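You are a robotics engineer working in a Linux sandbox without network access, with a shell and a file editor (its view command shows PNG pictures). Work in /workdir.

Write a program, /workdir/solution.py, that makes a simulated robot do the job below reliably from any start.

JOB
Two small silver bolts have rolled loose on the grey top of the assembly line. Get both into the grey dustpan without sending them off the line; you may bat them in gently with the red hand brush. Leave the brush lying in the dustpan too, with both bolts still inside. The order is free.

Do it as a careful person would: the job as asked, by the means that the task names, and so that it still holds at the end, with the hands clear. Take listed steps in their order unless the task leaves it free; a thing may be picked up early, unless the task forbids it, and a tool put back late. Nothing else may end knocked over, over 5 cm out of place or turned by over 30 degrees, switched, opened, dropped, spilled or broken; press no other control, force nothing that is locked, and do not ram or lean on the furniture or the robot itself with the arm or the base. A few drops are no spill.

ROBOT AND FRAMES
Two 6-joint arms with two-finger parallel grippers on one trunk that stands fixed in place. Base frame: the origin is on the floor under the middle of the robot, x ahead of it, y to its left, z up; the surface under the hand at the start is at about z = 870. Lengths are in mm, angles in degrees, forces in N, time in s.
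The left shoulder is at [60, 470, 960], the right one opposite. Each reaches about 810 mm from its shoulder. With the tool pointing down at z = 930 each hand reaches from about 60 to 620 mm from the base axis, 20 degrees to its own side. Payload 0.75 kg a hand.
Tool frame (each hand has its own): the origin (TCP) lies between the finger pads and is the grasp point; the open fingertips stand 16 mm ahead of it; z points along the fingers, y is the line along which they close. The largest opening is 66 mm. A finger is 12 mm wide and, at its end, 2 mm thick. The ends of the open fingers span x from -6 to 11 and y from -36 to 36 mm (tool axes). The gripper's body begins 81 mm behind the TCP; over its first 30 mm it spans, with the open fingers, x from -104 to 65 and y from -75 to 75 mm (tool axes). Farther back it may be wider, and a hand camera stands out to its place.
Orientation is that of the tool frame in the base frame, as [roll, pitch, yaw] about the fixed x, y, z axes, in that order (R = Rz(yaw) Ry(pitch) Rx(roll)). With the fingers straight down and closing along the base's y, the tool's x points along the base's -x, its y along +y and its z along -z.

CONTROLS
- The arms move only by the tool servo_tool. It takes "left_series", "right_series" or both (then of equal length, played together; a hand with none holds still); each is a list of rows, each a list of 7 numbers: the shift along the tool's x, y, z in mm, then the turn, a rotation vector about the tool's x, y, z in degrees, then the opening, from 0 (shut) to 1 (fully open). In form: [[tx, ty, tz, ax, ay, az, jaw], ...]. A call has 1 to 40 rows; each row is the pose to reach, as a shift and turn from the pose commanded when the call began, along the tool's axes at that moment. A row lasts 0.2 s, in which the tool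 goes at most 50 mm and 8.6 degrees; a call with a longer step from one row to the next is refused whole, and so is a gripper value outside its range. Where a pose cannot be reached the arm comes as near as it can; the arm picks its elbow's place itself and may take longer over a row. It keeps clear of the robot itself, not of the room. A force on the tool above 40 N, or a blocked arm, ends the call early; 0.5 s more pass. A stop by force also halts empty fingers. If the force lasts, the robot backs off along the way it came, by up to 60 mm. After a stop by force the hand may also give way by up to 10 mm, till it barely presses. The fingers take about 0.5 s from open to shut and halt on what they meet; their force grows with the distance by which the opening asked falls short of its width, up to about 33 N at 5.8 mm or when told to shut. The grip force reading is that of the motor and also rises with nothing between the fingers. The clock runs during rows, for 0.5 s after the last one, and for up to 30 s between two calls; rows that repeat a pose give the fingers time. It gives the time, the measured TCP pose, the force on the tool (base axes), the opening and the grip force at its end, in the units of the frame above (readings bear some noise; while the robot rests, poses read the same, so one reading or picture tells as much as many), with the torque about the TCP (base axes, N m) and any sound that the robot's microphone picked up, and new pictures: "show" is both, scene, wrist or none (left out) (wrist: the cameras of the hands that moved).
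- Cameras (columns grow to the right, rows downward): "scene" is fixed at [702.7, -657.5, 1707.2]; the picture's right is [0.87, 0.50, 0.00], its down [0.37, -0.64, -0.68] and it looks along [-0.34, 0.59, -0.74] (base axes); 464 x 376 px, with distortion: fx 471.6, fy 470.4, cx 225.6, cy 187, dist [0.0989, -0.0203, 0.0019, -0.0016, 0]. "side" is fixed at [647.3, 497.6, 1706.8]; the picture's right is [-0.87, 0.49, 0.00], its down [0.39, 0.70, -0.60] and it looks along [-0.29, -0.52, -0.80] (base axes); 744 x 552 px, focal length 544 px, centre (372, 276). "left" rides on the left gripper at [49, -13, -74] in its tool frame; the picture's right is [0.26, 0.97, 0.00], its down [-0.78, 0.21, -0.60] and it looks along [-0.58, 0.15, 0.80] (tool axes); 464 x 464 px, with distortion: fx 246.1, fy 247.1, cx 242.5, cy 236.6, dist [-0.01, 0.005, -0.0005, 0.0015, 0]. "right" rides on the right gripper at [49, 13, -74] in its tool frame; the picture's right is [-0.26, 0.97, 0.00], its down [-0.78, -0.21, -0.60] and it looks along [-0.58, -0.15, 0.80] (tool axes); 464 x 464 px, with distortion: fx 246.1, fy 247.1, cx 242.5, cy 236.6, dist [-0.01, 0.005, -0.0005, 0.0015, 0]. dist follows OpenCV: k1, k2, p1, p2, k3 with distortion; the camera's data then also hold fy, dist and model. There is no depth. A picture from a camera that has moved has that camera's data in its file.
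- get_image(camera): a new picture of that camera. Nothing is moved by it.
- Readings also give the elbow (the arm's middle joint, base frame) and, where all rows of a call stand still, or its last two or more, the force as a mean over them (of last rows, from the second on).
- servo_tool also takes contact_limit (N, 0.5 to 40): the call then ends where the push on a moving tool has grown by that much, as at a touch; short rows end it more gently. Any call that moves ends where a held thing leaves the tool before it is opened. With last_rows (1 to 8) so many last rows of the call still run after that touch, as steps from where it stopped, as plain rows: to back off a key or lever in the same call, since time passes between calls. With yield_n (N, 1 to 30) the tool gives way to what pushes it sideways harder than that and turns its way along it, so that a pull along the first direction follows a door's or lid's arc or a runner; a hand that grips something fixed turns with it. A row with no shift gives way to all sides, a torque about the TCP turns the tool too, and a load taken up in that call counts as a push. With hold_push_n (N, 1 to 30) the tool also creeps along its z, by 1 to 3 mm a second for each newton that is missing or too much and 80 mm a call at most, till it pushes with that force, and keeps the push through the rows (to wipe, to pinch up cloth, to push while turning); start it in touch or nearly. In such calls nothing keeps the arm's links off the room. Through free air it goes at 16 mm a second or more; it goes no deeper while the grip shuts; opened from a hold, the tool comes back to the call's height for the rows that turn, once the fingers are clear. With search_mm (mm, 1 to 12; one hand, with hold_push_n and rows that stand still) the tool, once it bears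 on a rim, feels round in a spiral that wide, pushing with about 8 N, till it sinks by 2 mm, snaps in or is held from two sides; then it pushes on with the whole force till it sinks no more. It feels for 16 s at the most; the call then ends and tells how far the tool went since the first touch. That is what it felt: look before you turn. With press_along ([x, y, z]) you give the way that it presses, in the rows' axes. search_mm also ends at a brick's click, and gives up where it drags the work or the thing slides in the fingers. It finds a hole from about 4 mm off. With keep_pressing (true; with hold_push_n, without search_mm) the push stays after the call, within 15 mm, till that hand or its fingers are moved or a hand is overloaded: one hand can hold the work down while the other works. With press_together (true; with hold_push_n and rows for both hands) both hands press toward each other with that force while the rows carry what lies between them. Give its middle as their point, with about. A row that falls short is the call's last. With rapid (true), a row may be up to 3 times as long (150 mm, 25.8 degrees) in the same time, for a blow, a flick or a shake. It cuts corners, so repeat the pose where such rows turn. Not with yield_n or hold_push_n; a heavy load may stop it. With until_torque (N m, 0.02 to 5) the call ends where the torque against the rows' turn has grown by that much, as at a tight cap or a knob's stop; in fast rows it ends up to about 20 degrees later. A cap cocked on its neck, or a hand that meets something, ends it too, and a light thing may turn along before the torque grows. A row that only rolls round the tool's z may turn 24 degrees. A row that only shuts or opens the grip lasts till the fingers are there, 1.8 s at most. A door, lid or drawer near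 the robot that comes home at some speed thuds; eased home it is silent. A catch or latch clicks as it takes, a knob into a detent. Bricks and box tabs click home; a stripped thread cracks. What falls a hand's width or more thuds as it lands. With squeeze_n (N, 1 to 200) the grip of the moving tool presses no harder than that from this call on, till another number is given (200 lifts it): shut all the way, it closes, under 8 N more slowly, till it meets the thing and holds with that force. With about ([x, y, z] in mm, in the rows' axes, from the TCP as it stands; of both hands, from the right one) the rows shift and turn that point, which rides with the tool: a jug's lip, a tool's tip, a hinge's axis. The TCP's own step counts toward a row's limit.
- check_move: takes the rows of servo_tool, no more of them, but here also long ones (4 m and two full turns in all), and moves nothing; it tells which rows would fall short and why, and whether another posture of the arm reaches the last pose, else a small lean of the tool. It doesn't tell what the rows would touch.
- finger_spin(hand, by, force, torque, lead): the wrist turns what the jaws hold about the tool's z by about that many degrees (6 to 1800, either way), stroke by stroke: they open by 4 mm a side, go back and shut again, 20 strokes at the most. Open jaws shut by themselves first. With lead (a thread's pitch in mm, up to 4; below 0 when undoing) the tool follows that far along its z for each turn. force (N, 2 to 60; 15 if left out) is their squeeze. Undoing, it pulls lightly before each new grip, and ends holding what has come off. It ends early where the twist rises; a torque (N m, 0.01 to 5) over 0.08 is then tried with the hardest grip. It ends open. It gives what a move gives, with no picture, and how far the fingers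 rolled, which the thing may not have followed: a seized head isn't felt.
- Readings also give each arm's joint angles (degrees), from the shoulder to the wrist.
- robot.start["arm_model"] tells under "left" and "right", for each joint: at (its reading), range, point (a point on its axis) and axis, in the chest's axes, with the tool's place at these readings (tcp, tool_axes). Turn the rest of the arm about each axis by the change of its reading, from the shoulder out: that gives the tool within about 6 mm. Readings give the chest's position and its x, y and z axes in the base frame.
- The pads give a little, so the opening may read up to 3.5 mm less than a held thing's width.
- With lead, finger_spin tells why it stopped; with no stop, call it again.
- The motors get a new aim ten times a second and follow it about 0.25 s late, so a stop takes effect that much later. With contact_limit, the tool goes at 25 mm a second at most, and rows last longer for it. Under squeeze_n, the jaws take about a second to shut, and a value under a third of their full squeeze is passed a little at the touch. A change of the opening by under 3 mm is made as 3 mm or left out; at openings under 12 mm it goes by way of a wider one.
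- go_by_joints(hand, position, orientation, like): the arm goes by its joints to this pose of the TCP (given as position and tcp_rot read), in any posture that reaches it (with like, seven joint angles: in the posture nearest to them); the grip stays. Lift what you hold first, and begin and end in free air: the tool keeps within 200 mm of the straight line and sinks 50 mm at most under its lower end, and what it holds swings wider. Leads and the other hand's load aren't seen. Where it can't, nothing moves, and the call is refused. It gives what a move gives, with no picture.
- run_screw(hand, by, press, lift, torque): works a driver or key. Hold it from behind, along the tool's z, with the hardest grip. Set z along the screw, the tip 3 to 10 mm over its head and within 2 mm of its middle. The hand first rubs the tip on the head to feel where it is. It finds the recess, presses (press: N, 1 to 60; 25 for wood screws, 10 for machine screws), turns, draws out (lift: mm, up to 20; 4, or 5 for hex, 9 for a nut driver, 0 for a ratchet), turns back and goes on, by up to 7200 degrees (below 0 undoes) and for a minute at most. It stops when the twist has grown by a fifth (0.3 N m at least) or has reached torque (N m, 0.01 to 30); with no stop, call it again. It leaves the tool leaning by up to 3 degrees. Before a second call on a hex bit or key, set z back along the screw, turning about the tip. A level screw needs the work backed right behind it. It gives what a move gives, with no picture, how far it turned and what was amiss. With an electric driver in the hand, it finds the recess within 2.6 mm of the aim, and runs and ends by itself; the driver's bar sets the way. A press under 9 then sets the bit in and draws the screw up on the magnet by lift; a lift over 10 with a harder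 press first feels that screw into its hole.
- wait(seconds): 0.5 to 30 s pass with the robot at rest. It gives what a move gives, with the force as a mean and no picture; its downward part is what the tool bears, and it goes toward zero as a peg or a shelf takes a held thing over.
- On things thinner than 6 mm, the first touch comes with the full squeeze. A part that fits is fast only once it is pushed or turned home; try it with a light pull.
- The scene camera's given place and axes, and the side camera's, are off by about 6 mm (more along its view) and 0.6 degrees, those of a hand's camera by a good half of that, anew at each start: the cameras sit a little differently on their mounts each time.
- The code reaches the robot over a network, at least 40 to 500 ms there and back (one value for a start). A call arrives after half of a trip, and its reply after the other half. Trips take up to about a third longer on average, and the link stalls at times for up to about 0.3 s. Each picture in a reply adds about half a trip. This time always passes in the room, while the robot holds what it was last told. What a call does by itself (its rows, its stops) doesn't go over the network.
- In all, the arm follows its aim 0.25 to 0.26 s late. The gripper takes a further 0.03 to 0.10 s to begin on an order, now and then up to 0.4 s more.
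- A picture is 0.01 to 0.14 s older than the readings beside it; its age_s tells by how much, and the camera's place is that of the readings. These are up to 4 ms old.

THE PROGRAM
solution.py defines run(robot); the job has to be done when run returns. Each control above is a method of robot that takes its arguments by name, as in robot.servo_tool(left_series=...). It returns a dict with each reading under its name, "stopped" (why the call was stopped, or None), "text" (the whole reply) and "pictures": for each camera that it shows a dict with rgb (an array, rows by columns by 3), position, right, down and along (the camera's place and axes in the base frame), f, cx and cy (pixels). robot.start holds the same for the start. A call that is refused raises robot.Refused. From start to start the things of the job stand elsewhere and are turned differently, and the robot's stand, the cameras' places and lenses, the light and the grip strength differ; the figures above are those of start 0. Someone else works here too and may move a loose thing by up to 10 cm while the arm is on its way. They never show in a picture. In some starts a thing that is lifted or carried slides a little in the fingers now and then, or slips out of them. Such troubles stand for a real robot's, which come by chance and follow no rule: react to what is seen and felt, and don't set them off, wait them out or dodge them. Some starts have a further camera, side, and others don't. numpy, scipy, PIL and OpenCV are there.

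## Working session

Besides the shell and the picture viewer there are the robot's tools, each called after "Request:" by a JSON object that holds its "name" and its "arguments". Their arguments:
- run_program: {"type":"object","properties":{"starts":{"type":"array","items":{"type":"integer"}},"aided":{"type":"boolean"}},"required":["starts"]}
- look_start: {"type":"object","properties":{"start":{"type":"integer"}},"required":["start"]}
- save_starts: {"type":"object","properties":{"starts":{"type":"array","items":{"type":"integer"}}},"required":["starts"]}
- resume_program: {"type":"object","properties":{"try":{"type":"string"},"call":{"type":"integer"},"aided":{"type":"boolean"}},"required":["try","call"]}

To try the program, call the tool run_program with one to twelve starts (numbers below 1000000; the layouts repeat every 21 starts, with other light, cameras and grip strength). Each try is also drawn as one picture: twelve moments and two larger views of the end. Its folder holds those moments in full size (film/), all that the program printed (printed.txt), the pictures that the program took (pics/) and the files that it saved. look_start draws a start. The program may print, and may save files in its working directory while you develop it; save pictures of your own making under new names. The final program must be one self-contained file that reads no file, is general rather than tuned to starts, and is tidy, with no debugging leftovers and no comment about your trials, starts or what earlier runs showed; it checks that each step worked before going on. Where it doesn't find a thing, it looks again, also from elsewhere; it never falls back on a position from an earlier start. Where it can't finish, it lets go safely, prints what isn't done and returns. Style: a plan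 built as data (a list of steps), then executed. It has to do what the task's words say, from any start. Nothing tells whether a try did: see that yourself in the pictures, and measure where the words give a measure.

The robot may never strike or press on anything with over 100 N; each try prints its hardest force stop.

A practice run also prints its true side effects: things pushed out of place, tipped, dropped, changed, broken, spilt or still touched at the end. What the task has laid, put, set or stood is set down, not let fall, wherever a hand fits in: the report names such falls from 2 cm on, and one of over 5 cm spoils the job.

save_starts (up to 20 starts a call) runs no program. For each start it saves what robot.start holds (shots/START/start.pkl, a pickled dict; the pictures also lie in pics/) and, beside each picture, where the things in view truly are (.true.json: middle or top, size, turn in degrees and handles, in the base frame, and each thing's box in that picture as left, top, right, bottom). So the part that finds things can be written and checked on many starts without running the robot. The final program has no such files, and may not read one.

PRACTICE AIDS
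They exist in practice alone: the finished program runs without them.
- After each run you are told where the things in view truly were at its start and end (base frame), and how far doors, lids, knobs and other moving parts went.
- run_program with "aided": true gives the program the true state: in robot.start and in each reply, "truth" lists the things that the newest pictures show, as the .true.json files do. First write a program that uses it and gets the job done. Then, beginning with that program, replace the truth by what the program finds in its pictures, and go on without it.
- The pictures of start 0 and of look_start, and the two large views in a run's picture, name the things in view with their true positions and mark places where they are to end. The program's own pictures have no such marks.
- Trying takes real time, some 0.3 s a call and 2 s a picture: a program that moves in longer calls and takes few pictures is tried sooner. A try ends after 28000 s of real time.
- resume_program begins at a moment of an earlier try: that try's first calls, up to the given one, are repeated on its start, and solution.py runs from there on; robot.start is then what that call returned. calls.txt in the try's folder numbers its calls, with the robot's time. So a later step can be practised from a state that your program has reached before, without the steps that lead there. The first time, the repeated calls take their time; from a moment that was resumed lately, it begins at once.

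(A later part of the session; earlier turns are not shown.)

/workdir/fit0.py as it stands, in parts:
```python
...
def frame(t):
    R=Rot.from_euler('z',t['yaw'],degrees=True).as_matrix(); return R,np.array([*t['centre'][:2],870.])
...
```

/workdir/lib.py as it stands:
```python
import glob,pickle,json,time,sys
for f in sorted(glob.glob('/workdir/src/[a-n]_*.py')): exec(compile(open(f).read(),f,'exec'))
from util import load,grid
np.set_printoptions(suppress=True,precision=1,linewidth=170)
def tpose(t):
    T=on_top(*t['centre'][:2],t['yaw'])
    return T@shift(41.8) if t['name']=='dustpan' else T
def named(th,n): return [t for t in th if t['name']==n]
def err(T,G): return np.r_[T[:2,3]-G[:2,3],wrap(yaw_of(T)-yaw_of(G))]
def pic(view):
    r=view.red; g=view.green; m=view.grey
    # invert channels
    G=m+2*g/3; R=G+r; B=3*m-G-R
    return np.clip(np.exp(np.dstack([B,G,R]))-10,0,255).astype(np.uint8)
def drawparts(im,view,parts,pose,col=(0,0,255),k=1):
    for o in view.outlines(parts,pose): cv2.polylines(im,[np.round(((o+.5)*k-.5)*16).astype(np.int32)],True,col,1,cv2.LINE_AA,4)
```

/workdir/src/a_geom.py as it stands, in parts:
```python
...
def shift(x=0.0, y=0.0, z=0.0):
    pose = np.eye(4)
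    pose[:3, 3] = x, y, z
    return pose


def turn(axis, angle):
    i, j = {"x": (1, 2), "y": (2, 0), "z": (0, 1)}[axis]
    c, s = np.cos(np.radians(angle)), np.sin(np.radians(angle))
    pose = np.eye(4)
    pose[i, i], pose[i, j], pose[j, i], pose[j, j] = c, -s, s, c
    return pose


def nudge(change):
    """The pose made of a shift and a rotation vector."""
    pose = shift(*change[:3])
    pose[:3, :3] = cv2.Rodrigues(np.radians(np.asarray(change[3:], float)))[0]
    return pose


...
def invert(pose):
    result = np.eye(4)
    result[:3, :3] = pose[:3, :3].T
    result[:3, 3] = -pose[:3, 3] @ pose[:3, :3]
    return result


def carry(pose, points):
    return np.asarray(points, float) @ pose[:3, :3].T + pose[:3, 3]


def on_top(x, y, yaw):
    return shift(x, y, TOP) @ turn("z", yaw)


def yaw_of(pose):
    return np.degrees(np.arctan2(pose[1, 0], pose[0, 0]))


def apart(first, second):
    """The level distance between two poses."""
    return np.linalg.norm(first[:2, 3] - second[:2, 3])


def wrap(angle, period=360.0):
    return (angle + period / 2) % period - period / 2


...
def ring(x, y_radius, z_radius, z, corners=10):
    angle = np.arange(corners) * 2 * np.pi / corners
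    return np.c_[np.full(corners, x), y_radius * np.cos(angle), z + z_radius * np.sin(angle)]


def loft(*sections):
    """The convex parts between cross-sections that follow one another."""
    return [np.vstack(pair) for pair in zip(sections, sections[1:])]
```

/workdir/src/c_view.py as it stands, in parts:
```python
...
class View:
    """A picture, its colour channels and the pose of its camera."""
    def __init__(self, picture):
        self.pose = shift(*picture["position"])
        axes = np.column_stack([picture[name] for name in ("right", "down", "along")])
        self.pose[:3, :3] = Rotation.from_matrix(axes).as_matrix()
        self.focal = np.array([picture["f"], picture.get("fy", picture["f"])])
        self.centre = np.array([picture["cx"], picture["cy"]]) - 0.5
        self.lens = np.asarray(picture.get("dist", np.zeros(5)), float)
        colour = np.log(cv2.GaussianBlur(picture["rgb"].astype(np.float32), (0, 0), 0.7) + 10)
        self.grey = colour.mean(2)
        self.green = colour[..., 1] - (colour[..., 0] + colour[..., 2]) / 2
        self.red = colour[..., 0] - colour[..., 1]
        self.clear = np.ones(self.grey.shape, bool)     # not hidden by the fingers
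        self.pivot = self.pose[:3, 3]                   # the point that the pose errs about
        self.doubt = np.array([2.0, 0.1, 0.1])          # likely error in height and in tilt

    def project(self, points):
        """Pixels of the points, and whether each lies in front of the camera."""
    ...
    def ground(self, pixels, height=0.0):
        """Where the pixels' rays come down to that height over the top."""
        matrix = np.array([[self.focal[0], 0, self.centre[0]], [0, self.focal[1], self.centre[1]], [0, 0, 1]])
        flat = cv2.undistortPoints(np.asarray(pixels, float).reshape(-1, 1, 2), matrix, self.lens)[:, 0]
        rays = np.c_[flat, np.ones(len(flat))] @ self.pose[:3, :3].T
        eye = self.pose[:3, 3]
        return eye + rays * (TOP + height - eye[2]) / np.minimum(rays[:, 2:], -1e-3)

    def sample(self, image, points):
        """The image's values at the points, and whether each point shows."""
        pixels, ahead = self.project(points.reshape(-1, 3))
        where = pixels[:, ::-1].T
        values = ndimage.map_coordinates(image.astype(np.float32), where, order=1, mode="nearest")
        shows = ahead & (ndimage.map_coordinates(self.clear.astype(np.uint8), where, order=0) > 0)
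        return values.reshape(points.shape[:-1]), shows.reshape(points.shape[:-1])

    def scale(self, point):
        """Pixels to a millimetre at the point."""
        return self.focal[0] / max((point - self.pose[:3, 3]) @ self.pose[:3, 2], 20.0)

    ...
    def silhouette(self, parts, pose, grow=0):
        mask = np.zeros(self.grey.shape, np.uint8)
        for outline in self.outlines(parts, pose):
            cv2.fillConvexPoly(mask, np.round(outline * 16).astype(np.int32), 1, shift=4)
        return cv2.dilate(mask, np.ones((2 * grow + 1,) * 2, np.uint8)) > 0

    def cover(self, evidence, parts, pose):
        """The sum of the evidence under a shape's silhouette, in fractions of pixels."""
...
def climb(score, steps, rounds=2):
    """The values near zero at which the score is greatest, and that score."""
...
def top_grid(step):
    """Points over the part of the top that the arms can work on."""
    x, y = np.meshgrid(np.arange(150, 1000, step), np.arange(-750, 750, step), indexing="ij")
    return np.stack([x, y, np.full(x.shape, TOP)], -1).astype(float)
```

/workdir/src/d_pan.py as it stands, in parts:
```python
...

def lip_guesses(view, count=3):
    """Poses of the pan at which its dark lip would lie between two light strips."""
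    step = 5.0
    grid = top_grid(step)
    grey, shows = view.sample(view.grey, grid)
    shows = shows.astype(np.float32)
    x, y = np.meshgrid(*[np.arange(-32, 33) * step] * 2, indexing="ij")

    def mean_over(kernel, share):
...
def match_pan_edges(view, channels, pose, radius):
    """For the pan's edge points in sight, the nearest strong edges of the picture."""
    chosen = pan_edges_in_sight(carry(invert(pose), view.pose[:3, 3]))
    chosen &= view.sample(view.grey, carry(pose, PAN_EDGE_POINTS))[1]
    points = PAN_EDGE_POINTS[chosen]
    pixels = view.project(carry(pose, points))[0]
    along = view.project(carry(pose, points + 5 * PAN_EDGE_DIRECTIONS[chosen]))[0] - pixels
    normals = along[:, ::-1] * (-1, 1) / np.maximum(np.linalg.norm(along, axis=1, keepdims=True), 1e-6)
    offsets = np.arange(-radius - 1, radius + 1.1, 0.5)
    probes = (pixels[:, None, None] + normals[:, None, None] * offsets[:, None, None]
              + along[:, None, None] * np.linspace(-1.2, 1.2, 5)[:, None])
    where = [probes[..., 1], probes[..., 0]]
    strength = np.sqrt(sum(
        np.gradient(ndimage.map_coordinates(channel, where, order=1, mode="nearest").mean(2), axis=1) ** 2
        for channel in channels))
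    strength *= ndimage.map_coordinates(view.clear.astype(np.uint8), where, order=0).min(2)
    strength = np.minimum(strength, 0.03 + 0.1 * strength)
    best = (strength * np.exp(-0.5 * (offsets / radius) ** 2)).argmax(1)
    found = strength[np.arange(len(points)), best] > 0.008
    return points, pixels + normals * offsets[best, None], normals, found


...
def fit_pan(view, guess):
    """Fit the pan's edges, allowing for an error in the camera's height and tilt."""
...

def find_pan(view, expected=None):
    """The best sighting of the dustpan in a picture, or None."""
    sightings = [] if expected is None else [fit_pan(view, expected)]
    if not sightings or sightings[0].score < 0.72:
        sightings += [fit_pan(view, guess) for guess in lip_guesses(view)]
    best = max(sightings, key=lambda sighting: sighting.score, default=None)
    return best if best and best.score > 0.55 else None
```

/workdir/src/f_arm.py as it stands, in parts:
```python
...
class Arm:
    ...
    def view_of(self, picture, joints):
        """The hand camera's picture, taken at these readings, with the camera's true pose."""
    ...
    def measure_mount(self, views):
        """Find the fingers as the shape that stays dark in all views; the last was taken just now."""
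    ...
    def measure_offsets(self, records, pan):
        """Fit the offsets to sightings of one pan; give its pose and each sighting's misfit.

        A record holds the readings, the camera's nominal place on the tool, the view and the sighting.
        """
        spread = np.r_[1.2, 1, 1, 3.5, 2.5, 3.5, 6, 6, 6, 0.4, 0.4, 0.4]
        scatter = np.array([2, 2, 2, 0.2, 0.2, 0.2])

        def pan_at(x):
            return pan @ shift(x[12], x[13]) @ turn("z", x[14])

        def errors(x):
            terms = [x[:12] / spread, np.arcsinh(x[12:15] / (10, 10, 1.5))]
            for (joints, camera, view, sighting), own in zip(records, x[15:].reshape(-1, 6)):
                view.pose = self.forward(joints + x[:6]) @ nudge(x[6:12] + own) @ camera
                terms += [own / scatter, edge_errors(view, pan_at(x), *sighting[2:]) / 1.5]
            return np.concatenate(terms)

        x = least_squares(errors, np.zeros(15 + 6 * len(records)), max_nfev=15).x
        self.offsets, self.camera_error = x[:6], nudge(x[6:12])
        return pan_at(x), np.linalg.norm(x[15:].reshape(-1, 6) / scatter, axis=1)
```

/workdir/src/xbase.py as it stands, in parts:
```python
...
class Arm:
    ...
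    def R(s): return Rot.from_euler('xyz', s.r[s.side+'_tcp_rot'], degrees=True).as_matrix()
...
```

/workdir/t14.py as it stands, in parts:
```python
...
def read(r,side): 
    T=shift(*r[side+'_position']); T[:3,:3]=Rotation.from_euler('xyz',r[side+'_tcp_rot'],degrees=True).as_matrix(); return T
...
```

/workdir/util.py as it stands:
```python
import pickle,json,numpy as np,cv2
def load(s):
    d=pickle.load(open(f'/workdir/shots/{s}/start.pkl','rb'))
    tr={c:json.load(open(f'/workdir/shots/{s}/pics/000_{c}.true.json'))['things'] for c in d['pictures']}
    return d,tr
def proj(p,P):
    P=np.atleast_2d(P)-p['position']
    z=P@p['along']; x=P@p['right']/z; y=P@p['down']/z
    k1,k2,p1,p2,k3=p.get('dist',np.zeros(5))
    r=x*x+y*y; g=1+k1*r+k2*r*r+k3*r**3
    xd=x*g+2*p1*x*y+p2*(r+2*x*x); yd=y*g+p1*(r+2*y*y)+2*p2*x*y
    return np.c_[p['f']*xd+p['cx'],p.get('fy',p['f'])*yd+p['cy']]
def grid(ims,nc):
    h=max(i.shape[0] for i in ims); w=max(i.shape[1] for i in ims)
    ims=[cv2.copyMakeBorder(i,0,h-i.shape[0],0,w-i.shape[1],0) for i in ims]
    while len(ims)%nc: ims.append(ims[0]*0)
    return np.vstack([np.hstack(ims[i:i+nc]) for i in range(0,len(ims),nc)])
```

View /workdir/v/a.png

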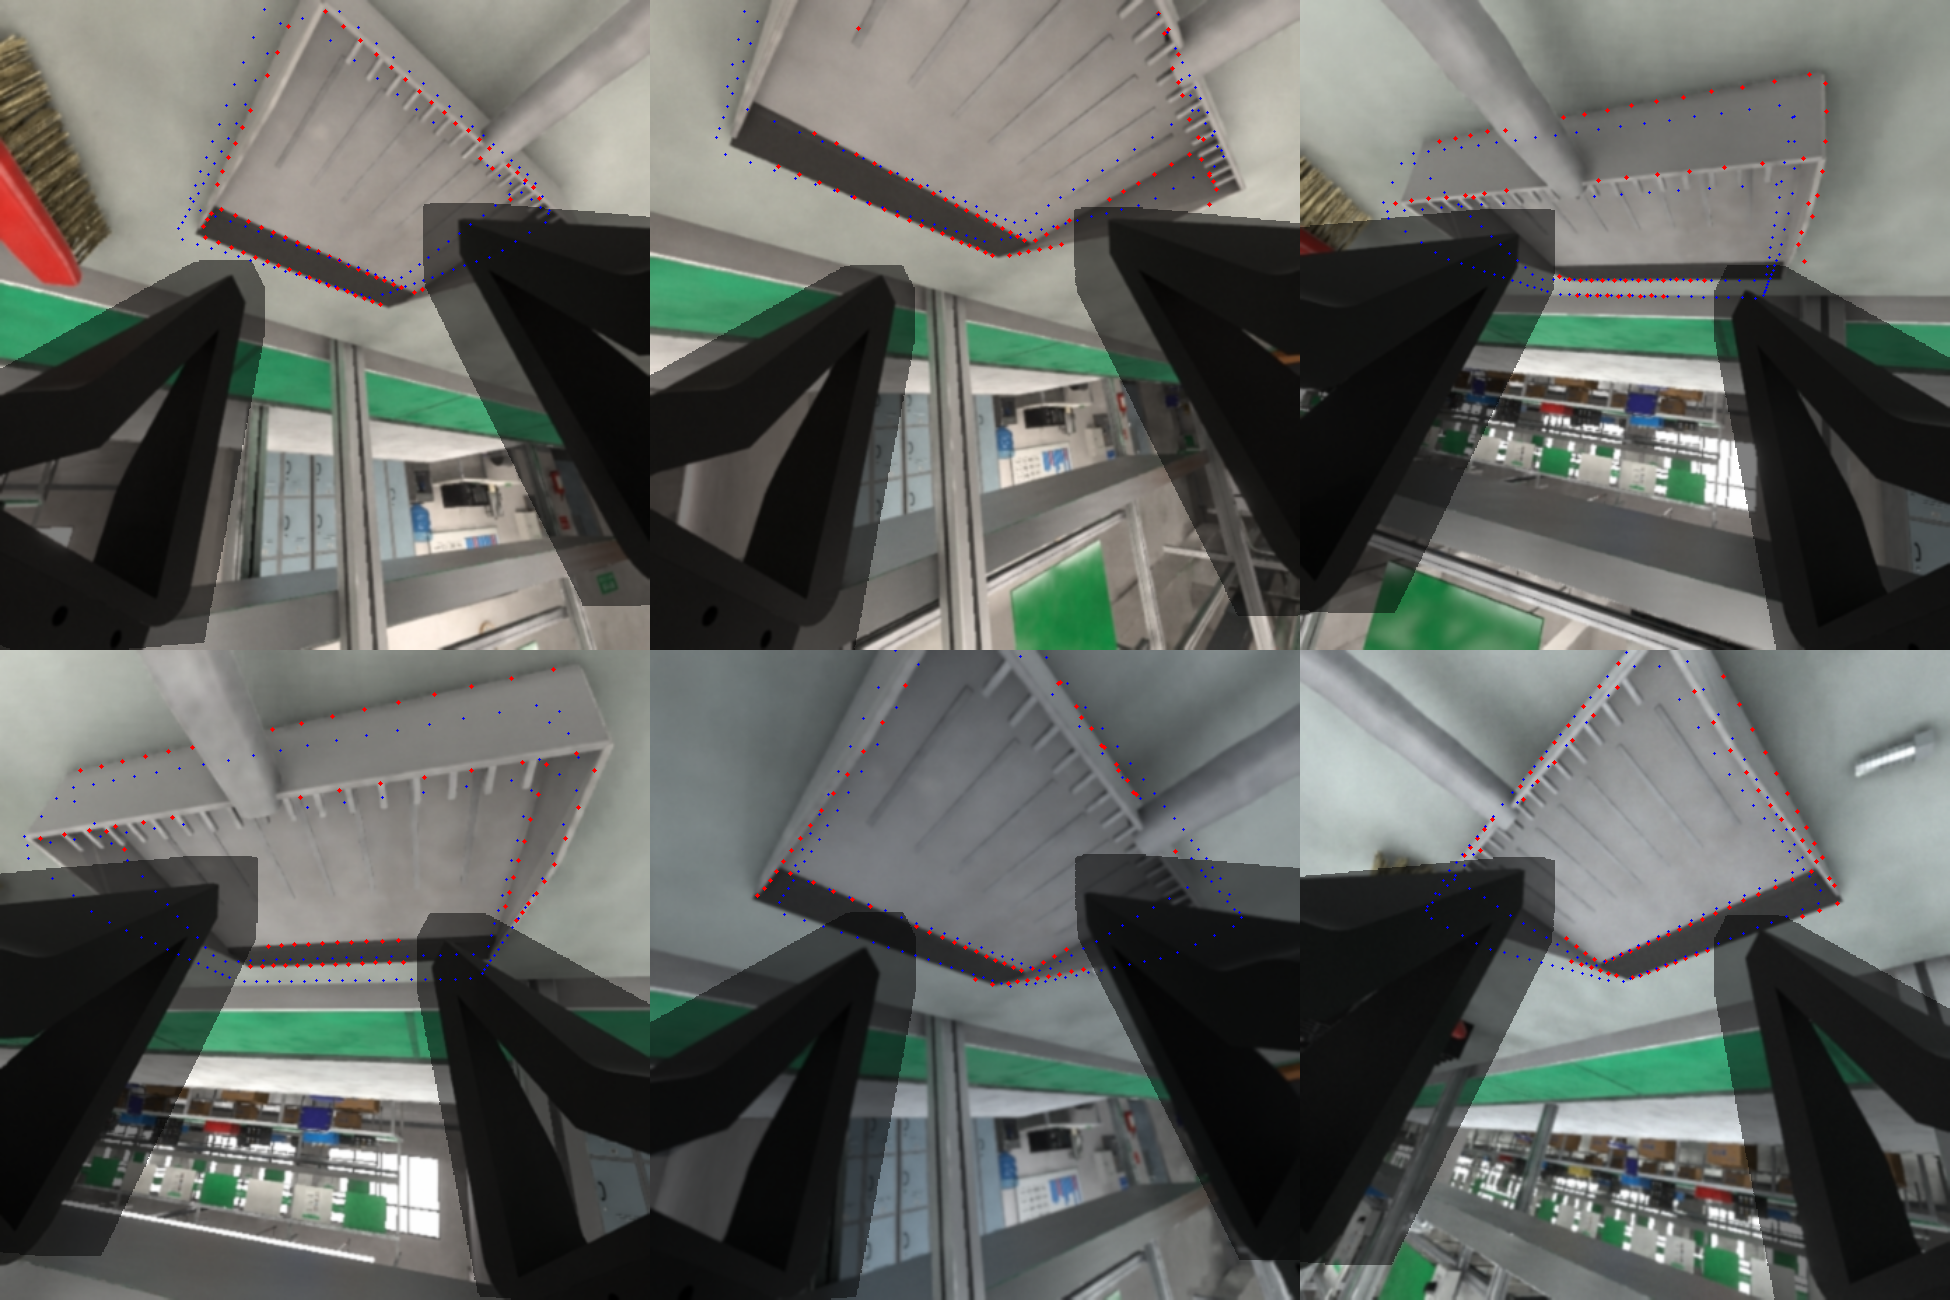

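```bash
cd /workdir && cat > src/b_shapes.py <<'E'


# ------------------------------------------------------------------ shapes
# A shape is a list of convex parts, each given by its corners.

# The dustpan's frame: origin under the middle of its floor, x toward the lip.
PAN_BACK, PAN_LIP, PAN_FRONT, PAN_SIDE = -84.0, 84.0, 129.7, 120.3
PAN_FLOOR, PAN_RIM = 3.0, 49.5
PAN_WALL_X, PAN_WALL_Z = (PAN_BACK, -32.0, 118.0), (PAN_RIM, PAN_RIM, 4.5)
PAN_BASE = box((PAN_BACK, PAN_FRONT), (-PAN_SIDE, PAN_SIDE), (PAN_FLOOR,))
PAN_WALLS = (
    loft(ring(PAN_BACK, 12, 12, 43), ring(-150, 12, 12, 48), ring(-213, 11, 11, 53))
    + [box((PAN_BACK - 2, PAN_BACK + 1), (-PAN_SIDE, PAN_SIDE), (0, PAN_RIM)),
       box((PAN_BACK, PAN_BACK + 15), (-PAN_SIDE, PAN_SIDE), (PAN_RIM - 3, PAN_RIM))]
    + [part for side in (-1, 1) for part in loft(*(
        box((x,), (side * 118, side * 122), (0, np.interp(x, PAN_WALL_X, PAN_WALL_Z)))
        for x in (PAN_BACK, -32, -2, 28, 58, 88, 118, PAN_FRONT)))])


def pan_edges():
    """Points along the dustpan's edges, the edges' directions, and which edges bound the dark lip."""
    lines = [((PAN_FRONT, -PAN_SIDE, 1), (PAN_FRONT, PAN_SIDE, 1)),
             ((PAN_LIP, 117, 5), (PAN_LIP, -117, 5)),
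             ((PAN_BACK, -PAN_SIDE, PAN_FLOOR), (PAN_BACK, PAN_SIDE, PAN_FLOOR))]
    for y in (-PAN_SIDE, PAN_SIDE):
        rim = [(x, y, z) for x, z in zip(PAN_WALL_X, PAN_WALL_Z)]
        foot = (PAN_BACK, y, PAN_FLOOR)
        lines += [(rim[0], rim[1]), (rim[1], rim[2]), (rim[0], (PAN_BACK, y / 6, PAN_RIM)),
                  (foot, rim[0]), (foot, (PAN_LIP, y, PAN_FLOOR))]
    points, directions, on_lip = [], [], []
    for index, (start, end) in enumerate(np.array(lines, float)):
        length = np.linalg.norm(end - start)
        count = int(length / 13)
        points += [start + (end - start) * (k + 0.5) / count for k in range(count)]
        directions += [(end - start) / length] * count
        on_lip += [index < 2] * count
    return np.array(points), np.array(directions), np.array(on_lip)


PAN_EDGE_POINTS, PAN_EDGE_DIRECTIONS, PAN_EDGE_ON_LIP = pan_edges()

# The brush's frame: origin under its middle, x toward the head, bristles down.
BRUSH_HEAD = loft(*(box((x,), (-y, y), (51, 61)) for x, y in ((-17, 17), (25, 17), (67, 17), (109, 17), (142, 12))))
BRUSH_HANDLE = loft(*(ring(x, radius, radius, 61.7 - x / 21) for x, radius in
                      ((5, 12), (-30, 12), (-65, 11.5), (-100, 11), (-132, 11), (-142, 4))))
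BRUSH_RED = BRUSH_HEAD + BRUSH_HANDLE
BRISTLES = loft(*(box((x,), (-18, 18), (0, 50)) for x in (-10, 39, 88, 138)))
BRUSH_PARTS = BRUSH_RED + BRISTLES
BRUSH_AXIS = 58.0       # height of the line through head and handle
BRUSH_RESTS = [shift(z=height) @ turn("x", roll) @ shift(z=-BRUSH_AXIS)     # upright, on a side, on its back
               for roll, height in ((0, BRUSH_AXIS), (90, 18), (-90, 18), (180, 15))]

# A bolt's frame: origin under its middle, x along it.
BOLT_PARTS = [box((-16, 16), (-6, 6), (0, 12))]

# The hand, in the tool's frame.
FINGERTIP = box((-1.3, 7.7), (0,), (16,))
PALM = box((-35, 35), (-75, 75), (-111, -81))


def finger_parts(opening):
    half = opening / 2
    return [np.vstack([box((-1.3, 7.7), (side * half, side * (half + 2.6)), (16,)),
                       box((-23, 22), (side * (half + 4.5), side * (half + 34)), (-55,))])
            for side in (-1, 1)]


def body_parts(sign):
    """Palm, finger rail, wrist, the bracket on the palm and the camera; the sign is the camera's side."""
    return [PALM, box((-25, 25), (-67, 67), (-81, -55)), box((-35, 35), (-35, 35), (-235, -111)),
            box((-104, -35), (-25, 25), (-125, -70)), box((40, 66), (2 * sign, 28 * sign), (-95, -68))]


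def dots(parts, step=7.0):
    """Points spread over the parts' edges and diagonals."""
    points = np.vstack([np.linspace(a, b, int(np.linalg.norm(b - a) / step) + 2)
                        for part in parts for a, b in itertools.combinations(part, 2)])
    corners = np.vstack(parts)
    return np.vstack([corners, points[np.unique(np.round(points / step), axis=0, return_index=True)[1]]])
E
python3 - <<'E'
s=open('/workdir/src/d_pan.py').read()
s=s.replace('''    strength = np.sqrt(sum(
        np.gradient(ndimage.map_coordinates(channel, where, order=1, mode="nearest").mean(2), axis=1) ** 2
        for channel in channels))
''','''    slopes = [np.gradient(ndimage.map_coordinates(channel, where, order=1, mode="nearest").mean(2), axis=1)
              for channel in channels]
    strength = np.where(PAN_EDGE_ON_LIP[chosen, None], np.maximum(slopes[0] - 0.01, 0), np.hypot(*slopes))
''')
s=s[:s.index('def find_pan')]+'''def find_pan(view, expected=None, anywhere=True):
    """The best sighting of the dustpan in a picture, or None."""
    def guesses():
        if expected is not None:
            for x, y, yaw in ((0, 0, 0), (20, 0, 4), (-20, 0, -4), (0, 20, -4), (0, -20, 4)):
                yield expected @ shift(x, y) @ turn("z", yaw)
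        if anywhere:
            yield from lip_guesses(view)

    best = None
    for guess in guesses():
        sighting = fit_pan(view, guess)
        if best is None or sighting.score > best.score:
            best = sighting
        if best.score > 0.78:
            break
    return best if best and best.score > 0.62 else None
'''
open('/workdir/src/d_pan.py','w').write(s)
s=open('/workdir/src/f_arm.py').read()
s=s.replace('''            terms = [x[:12] / spread,''','''            terms = [(x[:12] + np.r_[np.zeros(6), self.mount, 0, 0, 0]) / spread,''').replace("3.5, 6, 6, 6, 0.4","3.5, 4, 4, 4, 0.4")
open('/workdir/src/f_arm.py','w').write(s)
E
python3 t20.py
```

```text
5 left [0.7, 0.69, 0.76, 0.79, 0.79, 0.79, 0.77, 0.75, 0.78] mount [ 4.2 -0.9 -2.1] off [ 1.  -0.4  0.1 -3.6  0.9  1.7] [-6.9 -0.5  4.2 -0.1  0.4  0. ] [-4.5 -4.9 -0.3] misfit [1.2 0.6 2.6 1.7 1.2 1.4 3.9 2.1 2. ] 11.7 0.6
    rms [2.4 1.5 0.4 7.7] 5 [1.2 2.2 2.5 4. ]
    rms [5.  4.8 0.8 7.7] 5 [2.6 1.8 2.7 3.5]
5 right [0.79, 0.64, 0.78, 0.76, 0.82, 0.71, 0.76, 0.75, 0.76] mount [-2.1 -4.7 -1.1] off [-0.5 -0.5  0.3  1.3 -1.2 -4.9] [-2.   5.7  8.5 -0.2  0.4 -0.1] [3.7 6.1 0.8] misfit [3.4 5.4 1.4 2.6 1.6 2.3 2.4 4.2 1.6] 16.2 0.6
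    rms [2.8 2.1 0.3 7.5] 5 [0.4 2.3 2.2 0.5]
    rms [3.2 4.2 0.7 7.7] 5 [1.7 2.4 2.5 2.3]
8 left [0.81, 0.72, 0.78, 0.83, 0.75, 0.77, 0.86, 0.78, 0.74] mount [ 1.  -1.4 -0.4] off [ 0.2 -0.   0.1 -0.4  1.6 -0.4] [-6.2 -0.4  2.1 -0.3  0.5 -0. ] [-3.9 -1.4  0.5] misfit [1.6 2.4 1.2 1.2 2.3 1.6 2.2 1.5 1.1] 11.9 0.6
    rms [1.1 0.8 0.4 8.1] 5 [1.2 1.9 2.7 1.1]
    rms [2.  0.9 0.4 8.3] 5 [2.3 0.9 1.8 1.2]
8 right [0.7, 0.73, 0.76, 0.72, 0.81, 0.72, 0.79, 0.81, 0.75] mount [2.8 2.7 1.7] off [ 0.8  0.4 -0.  -4.   1.3 -0.3] [-8.2 -4.1 -0.1  0.1  0.4 -0. ] [ 1.8 -3.4 -0.2] misfit [1.4 2.2 1.2 1.2 1.4 2.1 1.2 1.2 1.5] 14.0 0.5
    rms [3.1 1.3 0.2 7.8] 5 [0.3 0.8 0.7 1. ]
    rms [2.4 2.7 0.4 8. ] 5 [1.7 1.8 1.6 1.7]
12 left [0.74, 0.75, 0.75, 0.78, 0.74, 0.77, 0.81, 0.73, 0.81] mount [ 1.  -0.9 -2.1] off [-0.6 -0.1 -0.2  1.8  0.3  2.1] [-2.   1.7  1.   0.1  0.3  0. ] [0.6 3.8 0.3] misfit [0.9 0.3 1.  1.2 0.4 0.6 0.3 1.4 0.9] 15.7 0.5
    rms [1.1 1.8 0.1 8.1] 5 [1.  1.  0.8 0.7]
    rms [0.9 0.3 0.1 8.1] 5 [1.2 1.3 0.9 0.5]
12 right [0.84, 0.79, 0.77, 0.84, 0.81, 0.74, 0.77, 0.75, 0.75] mount [-8.4 -1.   3.4] off [-0.6 -0.1 -0.4  3.   0.3 -5.2] [ 7.2 -0.4 -6.6 -0.1  0.2 -0.1] [-1.9  3.3  0.1] misfit [1.  0.8 1.1 1.4 0.6 1.1 0.5 0.8 0.6] 11.5 0.5
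    rms [0.6 1.8 0.1 8.2] 5 [0.6 0.8 0.7 0.7]
    rms [0.5 2.  0.1 8.1] 5 [0.6 0.8 0.8 0.6]
16 left [0.79, 0.75, 0.79, 0.81, 0.79, 0.72, 0.76, 0.81, 0.83] mount [-1.2 -2.9 -1.1] off [-0.9  0.  -0.1  2.3 -2.3 -0.5] [-1.9  2.6  2.5  0.1  0.4 -0. ] [ 7.2 -0.1  0.4] misfit [1.1 1.2 1.  1.7 2.1 0.9 1.1 0.9 0.7] 7.1 0.5
    rms [1.8 0.8 0.4 8.3] 5 [1.4 0.8 1.3 0.8]
    rms [1.7 1.2 0.4 8.2] 5 [0.8 0.9 0.7 1.7]
16 right [0.7, 0.67, 0.78, 0.75, 0.71, 0.78, 0.85, 0.77, 0.72] mount [-1.2 -2.4  2.8] off [-0.2 -0.7  0.7  0.3  1.1 -0.1] [-0.8  3.8  2.7  0.7  0.8 -0. ] [-2.6 -0.2 -0. ] misfit [9.3 3.4 2.4 2.9 2.7 1.  1.5 2.7 2.1] 16.1 0.6
    rms [2.9 1.6 0.2 7.6] 5 [0.7 1.5 1.1 1.4]
    rms [2.  1.7 0.3 7.7] 5 [1.1 0.7 0.8 0.8]
```

```bash
cd /workdir && python3 - <<'E'
s=open('/workdir/src/d_pan.py').read()
s=s[:s.index('def find_pan')]+'''def best_pan(view, guesses):
    """The best sighting of the dustpan that the guesses lead to, or None."""
    sightings = []
    for guess in guesses:
        sightings.append(fit_pan(view, guess))
        if sightings[-1].score > 0.78:
            break
    good = [sighting for sighting in sightings if sighting.score > 0.66]
    return max(good, key=lambda sighting: sighting.score, default=None)


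def find_pan_near(view, expected):
    changes = (0, 0, 0), (20, 0, 4), (-20, 0, -4), (0, 20, -4), (0, -20, 4)
    return best_pan(view, [expected @ shift(x, y) @ turn("z", yaw) for x, y, yaw in changes])


def find_pan(view, expected=None):
    return (expected is not None and find_pan_near(view, expected)) or best_pan(view, lip_guesses(view))
'''
s=s.replace("def lip_guesses(view, count=3):","def lip_guesses(view, count=4):")
open('/workdir/src/d_pan.py','w').write(s)
s=open('/workdir/src/c_view.py').read()
s=s.replace('''        self.red = colour[..., 0] - colour[..., 1]
''','''        self.red = colour[..., 0] - colour[..., 1]
        self.red -= np.median(self.red)
''')
open('/workdir/src/c_view.py','w').write(s)
E
cat > src/e_things.py <<'E'


# ------------------------------------------ finding the brush and the bolts

def red_evidence(view):
    return np.clip(4 * (view.red - 0.35), -1, 1) * view.clear


def brush_match(view, pose):
    """The share of the brush's silhouette and of the red near it that the two have in common."""
    red, shape = red_evidence(view) > 0, view.silhouette(BRUSH_RED, pose) & view.clear
    near = view.silhouette(BRUSH_RED, pose, int(25 * view.scale(pose[:3, 3])))
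    return (red & shape).sum() / (((red & near) | shape).sum() + 50)


def fit_brush(view, guess, steps, rounds=2):
    """Move the brush about its axis' middle till it covers the most red.

    The steps are those of a shift and a turn in level axes, and zero for what is to stay.
    """
    evidence, steps = red_evidence(view), np.array(steps, float)
    middle = shift(*carry(guess, (0, 0, BRUSH_AXIS))) @ turn("z", yaw_of(guess))

    def pose_at(x):
        change = np.zeros(6)
        change[steps > 0] = x
        return middle @ nudge(change) @ invert(middle) @ guess

    x, score = climb(lambda x: view.cover(evidence, BRUSH_RED, pose_at(x)), steps[steps > 0], rounds)
    return score, pose_at(x)


def find_brush(view):
    """The pose of the brush in a picture, or None."""
    grid = top_grid(5.0) + (0, 0, 40)
    red, shows = view.sample(red_evidence(view), grid)
    red = (red > 0) & shows & view.steep(grid)
    labels, count = ndimage.label(ndimage.binary_dilation(red, iterations=4))
    sizes = ndimage.sum(red, labels, range(count + 1))
    if sizes.max() < 80:
        return None
    points = grid[red & (labels == sizes.argmax())]
    along = np.linalg.svd(points - points.mean(0), full_matrices=False)[2][0]
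    ends = points[[(points @ along).argmin(), (points @ along).argmax()]]
    pixel, yaw = view.project(ends.mean(0)[None])[0], np.degrees(np.arctan2(along[1], along[0]))
    fits = []
    for rest, flip in itertools.product(BRUSH_RESTS, (0, 180)):
        x, y, _ = view.ground(pixel, carry(rest, (0, 0, BRUSH_AXIS))[2])[0]
        fits.append(fit_brush(view, on_top(x, y, yaw + flip) @ rest, (30, 8, 0, 0, 0, 4), 1))
    score, pose = fit_brush(view, max(fits, key=lambda fit: fit[0])[1], (4, 3, 0, 0, 0, 1))
    if brush_match(view, pose) < 0.85:
        free = max((fit_brush(view, fit[1], (8, 8, 12, 15, 8, 3)) for fit in sorted(fits, key=lambda fit: -fit[0])[:3]),
                   key=lambda fit: fit[0])
        pose = free[1] if free[0] > 1.08 * score else pose
    return pose if brush_match(view, pose) > 0.7 else None


Bolt = namedtuple("Bolt", "pose score")
BOLT_PATCH = np.stack(np.meshgrid(np.arange(-30, 31, 1.5), np.arange(-21, 22, 1.5), 5.0), -1).reshape(-1, 3)
BOLT_INSIDE = (np.clip((18.5 - abs(BOLT_PATCH[:, 0])) / 5, 0, 1) * np.clip((9.5 - abs(BOLT_PATCH[:, 1])) / 5, 0, 1))
BOLT_AROUND = (abs(BOLT_PATCH[:, 0]) > 23) | (abs(BOLT_PATCH[:, 1]) > 13)


def find_bolts(view, hidden, allowed):
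    """Bolts show as short bars of sharp contrast with quiet ground all round.

    Hidden is the part of the picture that other things cover; allowed tells where a bolt may lie.
    """
    step = 1.5
    grid = top_grid(step) + (0, 0, 5)
    grey, shows = view.sample(view.grey, grid)
    shows &= (view.sample(hidden, grid)[0] < 0.01) & view.steep(grid) & allowed(grid)
    shows = ndimage.binary_erosion(shows, iterations=2).astype(np.float32)
    sharp = np.sqrt(np.hypot(*np.gradient(cv2.GaussianBlur(grey, (0, 0), 0.7), step))) * shows

    def at(image, pose):
        cells = (carry(pose, BOLT_PATCH) - grid[0, 0])[:, :2] / step
        return ndimage.map_coordinates(image, cells.T, order=1)

    def level(values, seen, weights):
        return values @ weights / (seen @ weights + 1)

    near, wide = (cv2.GaussianBlur(sharp, (0, 0), size) / (cv2.GaussianBlur(shows, (0, 0), size) + 0.05)
                  for size in (3.5, 14))
    lump = (near - wide) * shows
    peaks = np.argwhere((lump == ndimage.maximum_filter(lump, 21)) & (lump > 0.035))
    bolts = []
    for cell in sorted(map(tuple, peaks), key=lambda cell: -lump[cell])[:12]:
        def fill(pose):
            return (at(sharp, pose) - wide[cell] * at(shows, pose)) @ BOLT_INSIDE

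        guess = max((on_top(*grid[cell][:2], yaw) for yaw in range(0, 180, 15)), key=fill)
        x = climb(lambda x: fill(guess @ shift(x[0], x[1]) @ turn("z", x[2])), (5, 2, 8))[0]
        pose = guess @ shift(x[0], x[1]) @ turn("z", x[2])
        values, seen = at(sharp, pose), at(shows, pose)
        if seen @ BOLT_INSIDE < 0.8 * BOLT_INSIDE.sum() or seen[BOLT_AROUND].mean() < 0.45:
            continue
        thirds = np.digitize(BOLT_PATCH[:, 0], (-5.5, 5.5))
        inside = min(level(values, seen, BOLT_INSIDE * (thirds == third)) for third in range(3))
        sectors = np.digitize(np.arctan2(BOLT_PATCH[:, 1], BOLT_PATCH[:, 0]) % (2 * np.pi), np.arange(8) * np.pi / 4 + 0.4) % 8
        around = np.sort([level(values, seen, BOLT_AROUND * (sectors == sector) * 1.0) for sector in range(8)])[-2]
        if inside - around > 0.03 and all(apart(pose, bolt.pose) > 12 for bolt in bolts):
            bolts.append(Bolt(pose, inside - around))
    return bolts
E
python3 - <<'E'
s=open('/workdir/src/c_view.py').read()
s=s.replace('''    def scale(self, point):''','''    def steep(self, points):
        """Whether the camera looks down on each point, rather than along the top."""
        rays = self.pose[:3, 3] - points
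        return rays[..., 2] > 0.42 * np.linalg.norm(rays, axis=-1)

    def scale(self, point):''')
open('/workdir/src/c_view.py','w').write(s)
E
cat > t22.py <<'E'
from lib import *
class Fake:
    def __init__(s,start): s.start=start
V=[]
for s in (5,8,12,16):
    L=pickle.load(open(f'runs/004_start{s}/log.pkl','rb')); d,tr=load(s); G=tpose(named(tr['scene'],'dustpan')[0])
    B=[tpose(t) for t in max((named(t,'terminal bolt') for t in tr.values()),key=len)]; BR=tpose(max((named(t,'hand brush') for t in tr.values()),key=len)[0])
    for side in('left','right'):
        rs=[e['r'] for e in L if e['side']==side and e['tag']=='pan']
        A=Arm(Fake(d),side); R=[]
        for r in rs:
            A.reading=r; v=A.view_of(r['pictures'][side],A.joints); si=find_pan(v,G)
            if si and si.score>.72: R.append((A.joints,invert(A.pose)@v.pose,v,si))
        A.measure_mount([x[2] for x in R[:3]]+[v]); P,m=A.measure_offsets(R,G); A.calibrated=True
        for r in rs:
            A.reading=r; V.append((s,side,A.view_of(r['pictures'][side],A.joints),P,B,BR,G))
pickle.dump([(s,side,v.__dict__,P,B,BR,G) for s,side,v,P,B,BR,G in V],open('views0.pkl','wb'))
E
python3 t22.py
cat > t23.py <<'E'
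from lib import *
ims=[]
for s,side,vd,P,B,BR,G in pickle.load(open('views0.pkl','rb')):
    v=View.__new__(View); v.__dict__=vd; t=time.time()
    br=find_brush(v); t1=time.time()-t; t=time.time()
    hid=v.silhouette(PAN_WALLS+[box((x,),(-120,120),(0,5)) for x in(PAN_LIP,PAN_FRONT)],P,4)|v.silhouette(BRUSH_PARTS,BR if br is None else br,5)
    near={5:300,8:345,12:290,16:295}[s]
    bs=find_bolts(v,hid,lambda g:(g[...,0]>near)&(g[...,0]<near+480))
    vis=[bool(v.sample(v.grey,b[None,:3,3])[1][0] and v.steep(b[:3,3]) and v.sample(hid,b[None,:3,3])[0][0]<.5) for b in B]
    o=[]
    for b in bs:
        g=min(B,key=lambda g:apart(g,b.pose)); e=err(b.pose,g); e[2]=wrap(e[2],180)
        o.append(f'{e} {b.score:.3f}' if apart(g,b.pose)<25 else f'FALSE {b.pose[:2,3]} {b.score:.3f}')
    print(s,side[0],'brush',None if br is None else (err(br,BR),round(br[2,2],2),round(brush_match(v,br),2)),round(t1,1),'bolts',vis,o,round(time.time()-t,1))
E
python3 t23.py | sed 's/np.float64//g; s/array//g'
```

```text
5 l brush None 0.0 bolts [False, False] [] 0.3
5 l brush None 0.0 bolts [False, True] ['[ -3.3 -10.6  -3.6] 0.123', 'FALSE [723.2  54.2] 0.070', 'FALSE [720.7 -11. ] 0.039', 'FALSE [721.   15.2] 0.031', 'FALSE [ 720.  -109.3] 0.033', 'FALSE [ 720.  -130.4] 0.033', 'FALSE [719.7 -90. ] 0.033', 'FALSE [488.1   5.7] 0.054'] 0.4
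5 l brush None 0.0 bolts [False, True] ['[ -1.7  -7.7 -11.2] 0.191', 'FALSE [724.5 301.6] 0.073', 'FALSE [721.5  57. ] 0.040', 'FALSE [721.5 148.5] 0.074', 'FALSE [720.  -32.9] 0.032', 'FALSE [718.5 -76.4] 0.030', 'FALSE [ 472.3 -135.4] 0.036', 'FALSE [460.4   6.7] 0.039'] 0.4
5 l brush None 0.0 bolts [False, True] ['[-3.8 -6.7 -4.1] 0.187', 'FALSE [718.7 199.7] 0.048', 'FALSE [717.   46.5] 0.032', 'FALSE [717.  112.5] 0.032', 'FALSE [715.5 -37.4] 0.066'] 0.3
5 l brush (([-1.2, -9.1, -2.7]), (1.0), (0.91)) 0.2 bolts [False, True] ['[ -1.9  -8.5 -10. ] 0.143', 'FALSE [727.9 194.2] 0.066', 'FALSE [726.  -25.5] 0.048', 'FALSE [727.5 179.7] 0.063', 'FALSE [ 724.5 -133.5] 0.041'] 0.4
5 l brush None 0.0 bolts [False, False] ['FALSE [743.9 246.1] 0.103', 'FALSE [716.9 208.1] 0.044', 'FALSE [714. 108.] 0.035', 'FALSE [714.   34.5] 0.039', 'FALSE [714.8 314.9] 0.088', 'FALSE [714.  149.8] 0.039', 'FALSE [712.5 -31.5] 0.035'] 0.4
5 l brush None 0.0 bolts [False, True] ['[-1.6 -9.6  0.8] 0.153', 'FALSE [757.5 241.5] 0.129', 'FALSE [727.5 -43.5] 0.066', 'FALSE [727.5  15. ] 0.036', 'FALSE [745.4 242.1] 0.118', 'FALSE [482.2   5.3] 0.045'] 0.3
5 l brush None 0.0 bolts [True, True] ['[ -3.6  -2.5 -15.9] 0.158', 'FALSE [481.2   8.2] 0.042'] 0.2
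5 l brush None 0.0 bolts [True, True] ['[-1.9 -7.2  4.4] 0.139', '[-3.  -9.4 -3.2] 0.115', 'FALSE [726.  51.] 0.060', 'FALSE [ 724.4 -112.5] 0.067', 'FALSE [725.3  24.3] 0.037', 'FALSE [427.7 231. ] 0.032'] 0.4
5 r brush None 0.0 bolts [False, False] ['FALSE [725.9 199.3] 0.042', 'FALSE [727.5 -52.6] 0.079', 'FALSE [727.5  40.5] 0.089'] 0.3
5 r brush None 0.0 bolts [False, False] ['FALSE [726.   -1.6] 0.041', 'FALSE [572.8 -27. ] 0.043', 'FALSE [469.5  19.2] 0.052'] 0.3
5 r brush None 0.0 bolts [False, False] ['FALSE [734.4  -8.7] 0.034', 'FALSE [734.2  28.5] 0.034', 'FALSE [577.9 -27.8] 0.032', 'FALSE [471.   48.7] 0.043'] 0.3
5 r brush None 0.0 bolts [False, False] ['FALSE [741.9 265. ] 0.091', 'FALSE [728.  215.8] 0.053', 'FALSE [726.  -42.5] 0.070', 'FALSE [726.  -91.2] 0.035'] 0.4
5 r brush None 0.0 bolts [False, False] ['FALSE [478.6  48. ] 0.032'] 0.3
5 r brush None 0.0 bolts [False, False] ['FALSE [403.9 -48.8] 0.072'] 0.2
5 r brush None 0.0 bolts [False, False] ['FALSE [453. 105.] 0.045', 'FALSE [454.5  75. ] 0.048', 'FALSE [574.9 -28.4] 0.032'] 0.3
5 r brush None 0.0 bolts [False, False] ['FALSE [730.5   4.5] 0.031', 'FALSE [475.   19.6] 0.031'] 0.3
5 r brush None 0.0 bolts [False, False] ['FALSE [540.9 299.7] 0.042', 'FALSE [753.3 233.4] 0.062', 'FALSE [735.  102.1] 0.042', 'FALSE [734.2 122.2] 0.037'] 0.3
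8 l brush None 0.0 bolts [True, True] ['[-6.7  0.8 -3.6] 0.094', 'FALSE [552.  18.] 0.039'] 0.3
8 l brush None 0.0 bolts [True, True] ['[-2.6 -6.5  6.4] 0.142', '[ -8.1  -3.5 -10.3] 0.105', 'FALSE [594.  -9.] 0.054'] 0.3
8 l brush None 0.0 bolts [True, True] ['[-7.2  2.3  5.3] 0.104'] 0.3
8 l brush None 0.0 bolts [False, True] [] 0.3
8 l brush None 0.0 bolts [True, True] ['[-3.2 -4.8  6.9] 0.126', 'FALSE [554.9  50.5] 0.034'] 0.3
8 l brush None 0.0 bolts [False, False] ['FALSE [582.  -36.6] 0.034'] 0.2
8 l brush None 0.0 bolts [False, False] ['FALSE [811.9 160.7] 0.053', 'FALSE [811.5  29.9] 0.030', 'FALSE [514.7 206.2] 0.039', 'FALSE [ 639.1 -160.8] 0.066', 'FALSE [810.   84.1] 0.031'] 0.4
8 l brush None 0.0 bolts [True, True] ['[-10.7   5.8  48.2] 0.103'] 0.2
8 l brush None 0.0 bolts [True, True] ['[-9.6  2.8 30.7] 0.082', '[-10.5   0.4   8.4] 0.105'] 0.2
8 r brush None 0.0 bolts [False, False] [] 0.2
8 r brush None 0.0 bolts [False, False] ['FALSE [ 702.8 -147.7] 0.037', 'FALSE [565.8  44.4] 0.039'] 0.3
8 r brush None 0.0 bolts [False, False] ['FALSE [ 713.7 -135.7] 0.035', 'FALSE [665.1 -91.1] 0.031'] 0.2
8 r brush (([ 56.1,  28.3, 179.6]), (1.0), (0.96)) 0.2 bolts [False, False] [] 0.2
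8 r brush None 0.0 bolts [False, False] ['FALSE [550.5  18. ] 0.032'] 0.3
8 r brush (([-5. , -0.5, -0.7]), (1.0), (0.96)) 0.2 bolts [False, False] ['FALSE [600.3 -41.2] 0.041'] 0.3
8 r brush None 0.0 bolts [False, False] ['FALSE [559.5  75. ] 0.036', 'FALSE [601.8 -12.9] 0.060'] 0.3
8 r brush None 0.0 bolts [False, False] [] 0.2
8 r brush None 0.0 bolts [False, False] ['FALSE [608.7 -41.8] 0.047', 'FALSE [564.8  15.2] 0.036', 'FALSE [559.5  76.5] 0.037'] 0.2
12 l brush None 0.0 bolts [False, False] [] 0.2
12 l brush None 0.0 bolts [False, False] ['FALSE [724.7 -32.9] 0.054', 'FALSE [501. 165.] 0.033', 'FALSE [ 723.4 -110.6] 0.032'] 0.3
12 l brush None 0.0 bolts [False, True] ['[  3.4  -4.1 -89. ] 0.049', 'FALSE [743.6 258.3] 0.085', 'FALSE [723.8 215.9] 0.035', 'FALSE [500.9 166.5] 0.031', 'FALSE [507.   76.5] 0.034', 'FALSE [720.7  13.2] 0.053'] 0.4
12 l brush None 0.0 bolts [False, True] ['[  1.9  -4.1 -86.2] 0.035', 'FALSE [723.  223.5] 0.066', '[-3.9  8.3 15. ] 0.046', 'FALSE [721.5 138. ] 0.071', 'FALSE [501.1 165.9] 0.039'] 0.4
12 l brush None 0.0 bolts [False, False] ['FALSE [728.  116.9] 0.045', 'FALSE [501.  163.5] 0.062'] 0.3
12 l brush None 0.0 bolts [False, True] ['FALSE [501.  165.1] 0.042'] 0.2
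12 l brush None 0.0 bolts [False, False] ['FALSE [723.  177.1] 0.040', 'FALSE [504.8  75. ] 0.037'] 0.3
12 l brush None 0.0 bolts [False, False] ['FALSE [496.7 166.5] 0.044'] 0.3
12 l brush None 0.0 bolts [True, False] ['[ 3.3 -0.1 15.2] 0.100', 'FALSE [723.3 -89.7] 0.053'] 0.3
12 r brush None 0.0 bolts [True, False] ['FALSE [ 522.7 -192.6] 0.064', '[-15.1   8.9  72.4] 0.045', 'FALSE [ 599.4 -209.2] 0.031'] 0.3
12 r brush None 0.0 bolts [False, False] [] 0.3
12 r brush None 0.0 bolts [False, True] ['[  0.8  -3.9 -59.9] 0.036', 'FALSE [725.6 217.5] 0.032', 'FALSE [721.5 -45. ] 0.054', 'FALSE [475.2 163.1] 0.038'] 0.4
12 r brush None 0.0 bolts [False, False] ['FALSE [466.8 -15.6] 0.041'] 0.3
12 r brush None 0.0 bolts [True, True] ['[ 5.6 -0.8 71.9] 0.048', 'FALSE [720.6 202.5] 0.051', '[-1.7  2.5 21.4] 0.055', 'FALSE [ 721.5 -126. ] 0.030', 'FALSE [720.  -76.4] 0.060'] 0.3
12 r brush None 0.0 bolts [False, False] ['FALSE [501.9  75.2] 0.033', 'FALSE [499.3 135.3] 0.042'] 0.3
12 r brush None 0.0 bolts [False, False] ['FALSE [505.5 -13.5] 0.037', 'FALSE [498. 135.] 0.038', 'FALSE [502.9  75.3] 0.038'] 0.3
12 r brush None 0.0 bolts [False, False] ['FALSE [ 522.8 -189.5] 0.044'] 0.2
12 r brush None 0.0 bolts [False, False] [] 0.2
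16 l brush None 0.0 bolts [False, False] [] 0.2
16 l brush None 0.0 bolts [False, False] [] 0.2
16 l brush None 0.0 bolts [False, False] [] 0.3
16 l brush None 0.0 bolts [False, False] ['FALSE [ 621. -105.] 0.037', 'FALSE [ 605.3 -103.9] 0.037'] 0.2
16 l brush None 0.0 bolts [False, False] [] 0.2
16 l brush None 0.0 bolts [False, False] [] 0.2
16 l brush None 0.0 bolts [False, False] [] 0.2
16 l brush None 0.0 bolts [False, False] [] 0.2
16 l brush None 0.0 bolts [False, False] ['FALSE [ 591.8 -285.6] 0.040', 'FALSE [ 604.9 -104.3] 0.040'] 0.3
16 r brush None 0.0 bolts [False, False] [] 0.3
16 r brush None 0.0 bolts [False, False] [] 0.2
16 r brush None 0.0 bolts [False, False] [] 0.3
16 r brush None 0.0 bolts [False, False] ['FALSE [559.7 -73.1] 0.034', 'FALSE [561.1 -44.1] 0.044', 'FALSE [562.4  15. ] 0.035'] 0.2
16 r brush None 0.0 bolts [True, False] [] 0.3
16 r brush None 0.0 bolts [False, False] ['FALSE [ 600.2 -102.4] 0.035', 'FALSE [608.4  70.8] 0.035', 'FALSE [766.5 155.8] 0.031', 'FALSE [564.1 -15.4] 0.031'] 0.3
16 r brush None 0.0 bolts [False, False] ['FALSE [763.5 148.5] 0.030', 'FALSE [ 586.6 -279.2] 0.047', 'FALSE [760.2 199. ] 0.060'] 0.3
16 r brush None 0.0 bolts [False, False] [] 0.2
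16 r brush None 0.0 bolts [True, False] ['FALSE [ 613.5 -103.5] 0.032', 'FALSE [569.9 -16. ] 0.040'] 0.3
```

```bash
cd /workdir && cat > t24.py <<'E'
from lib import *
ims=[]
for s,side,vd,P,B,BR,G in pickle.load(open('views0.pkl','rb')):
    v=View.__new__(View); v.__dict__=vd
    if side!='left': continue
    C=P@invert(G)
    for b in [C@b for b in B]+([P@shift(-20,20)] if len(ims)%5==0 else []):
        if not(v.sample(v.grey,b[None,:3,3])[1][0] and v.steep(b[:3,3])): continue
        x,y=np.meshgrid(np.arange(-36,36,.5),np.arange(-36,36,.5)); g=carry(b,np.stack([x,y,x*0+5],-1))
        gr,sh=v.sample(v.grey,g); a=np.clip(128+(gr-np.median(gr))*150,0,255)*(.5+.5*sh)
        c=gr[::3,::3]; sp=np.hypot(*np.gradient(cv2.GaussianBlur(c,(0,0),.7),1.5)); sp=cv2.resize(sp,a.shape[::-1])
        ge=v.sample(cv2.GaussianBlur(v.green,(0,0),1),g)[0]
        im=cv2.cvtColor(np.hstack([a,np.clip(sp*1200,0,255),np.clip(128+(ge-np.median(ge))*2000,0,255)]).astype(np.uint8),cv2.COLOR_GRAY2BGR); cv2.rectangle(im,(72-32,72-12),(72+32,72+12),(0,0,255))
        e=v.pose[:3,3]-b[:3,3]; cv2.putText(im,f'{s} el{np.degrees(np.arcsin(e[2]/np.linalg.norm(e))):.0f} d{np.linalg.norm(e):.0f}',(2,12),0,.4,(0,255,255)); ims.append(im)
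cv2.imwrite('v/a.png',grid(ims[:36],4))
E
python3 t24.py
```

```text
(no output)
```

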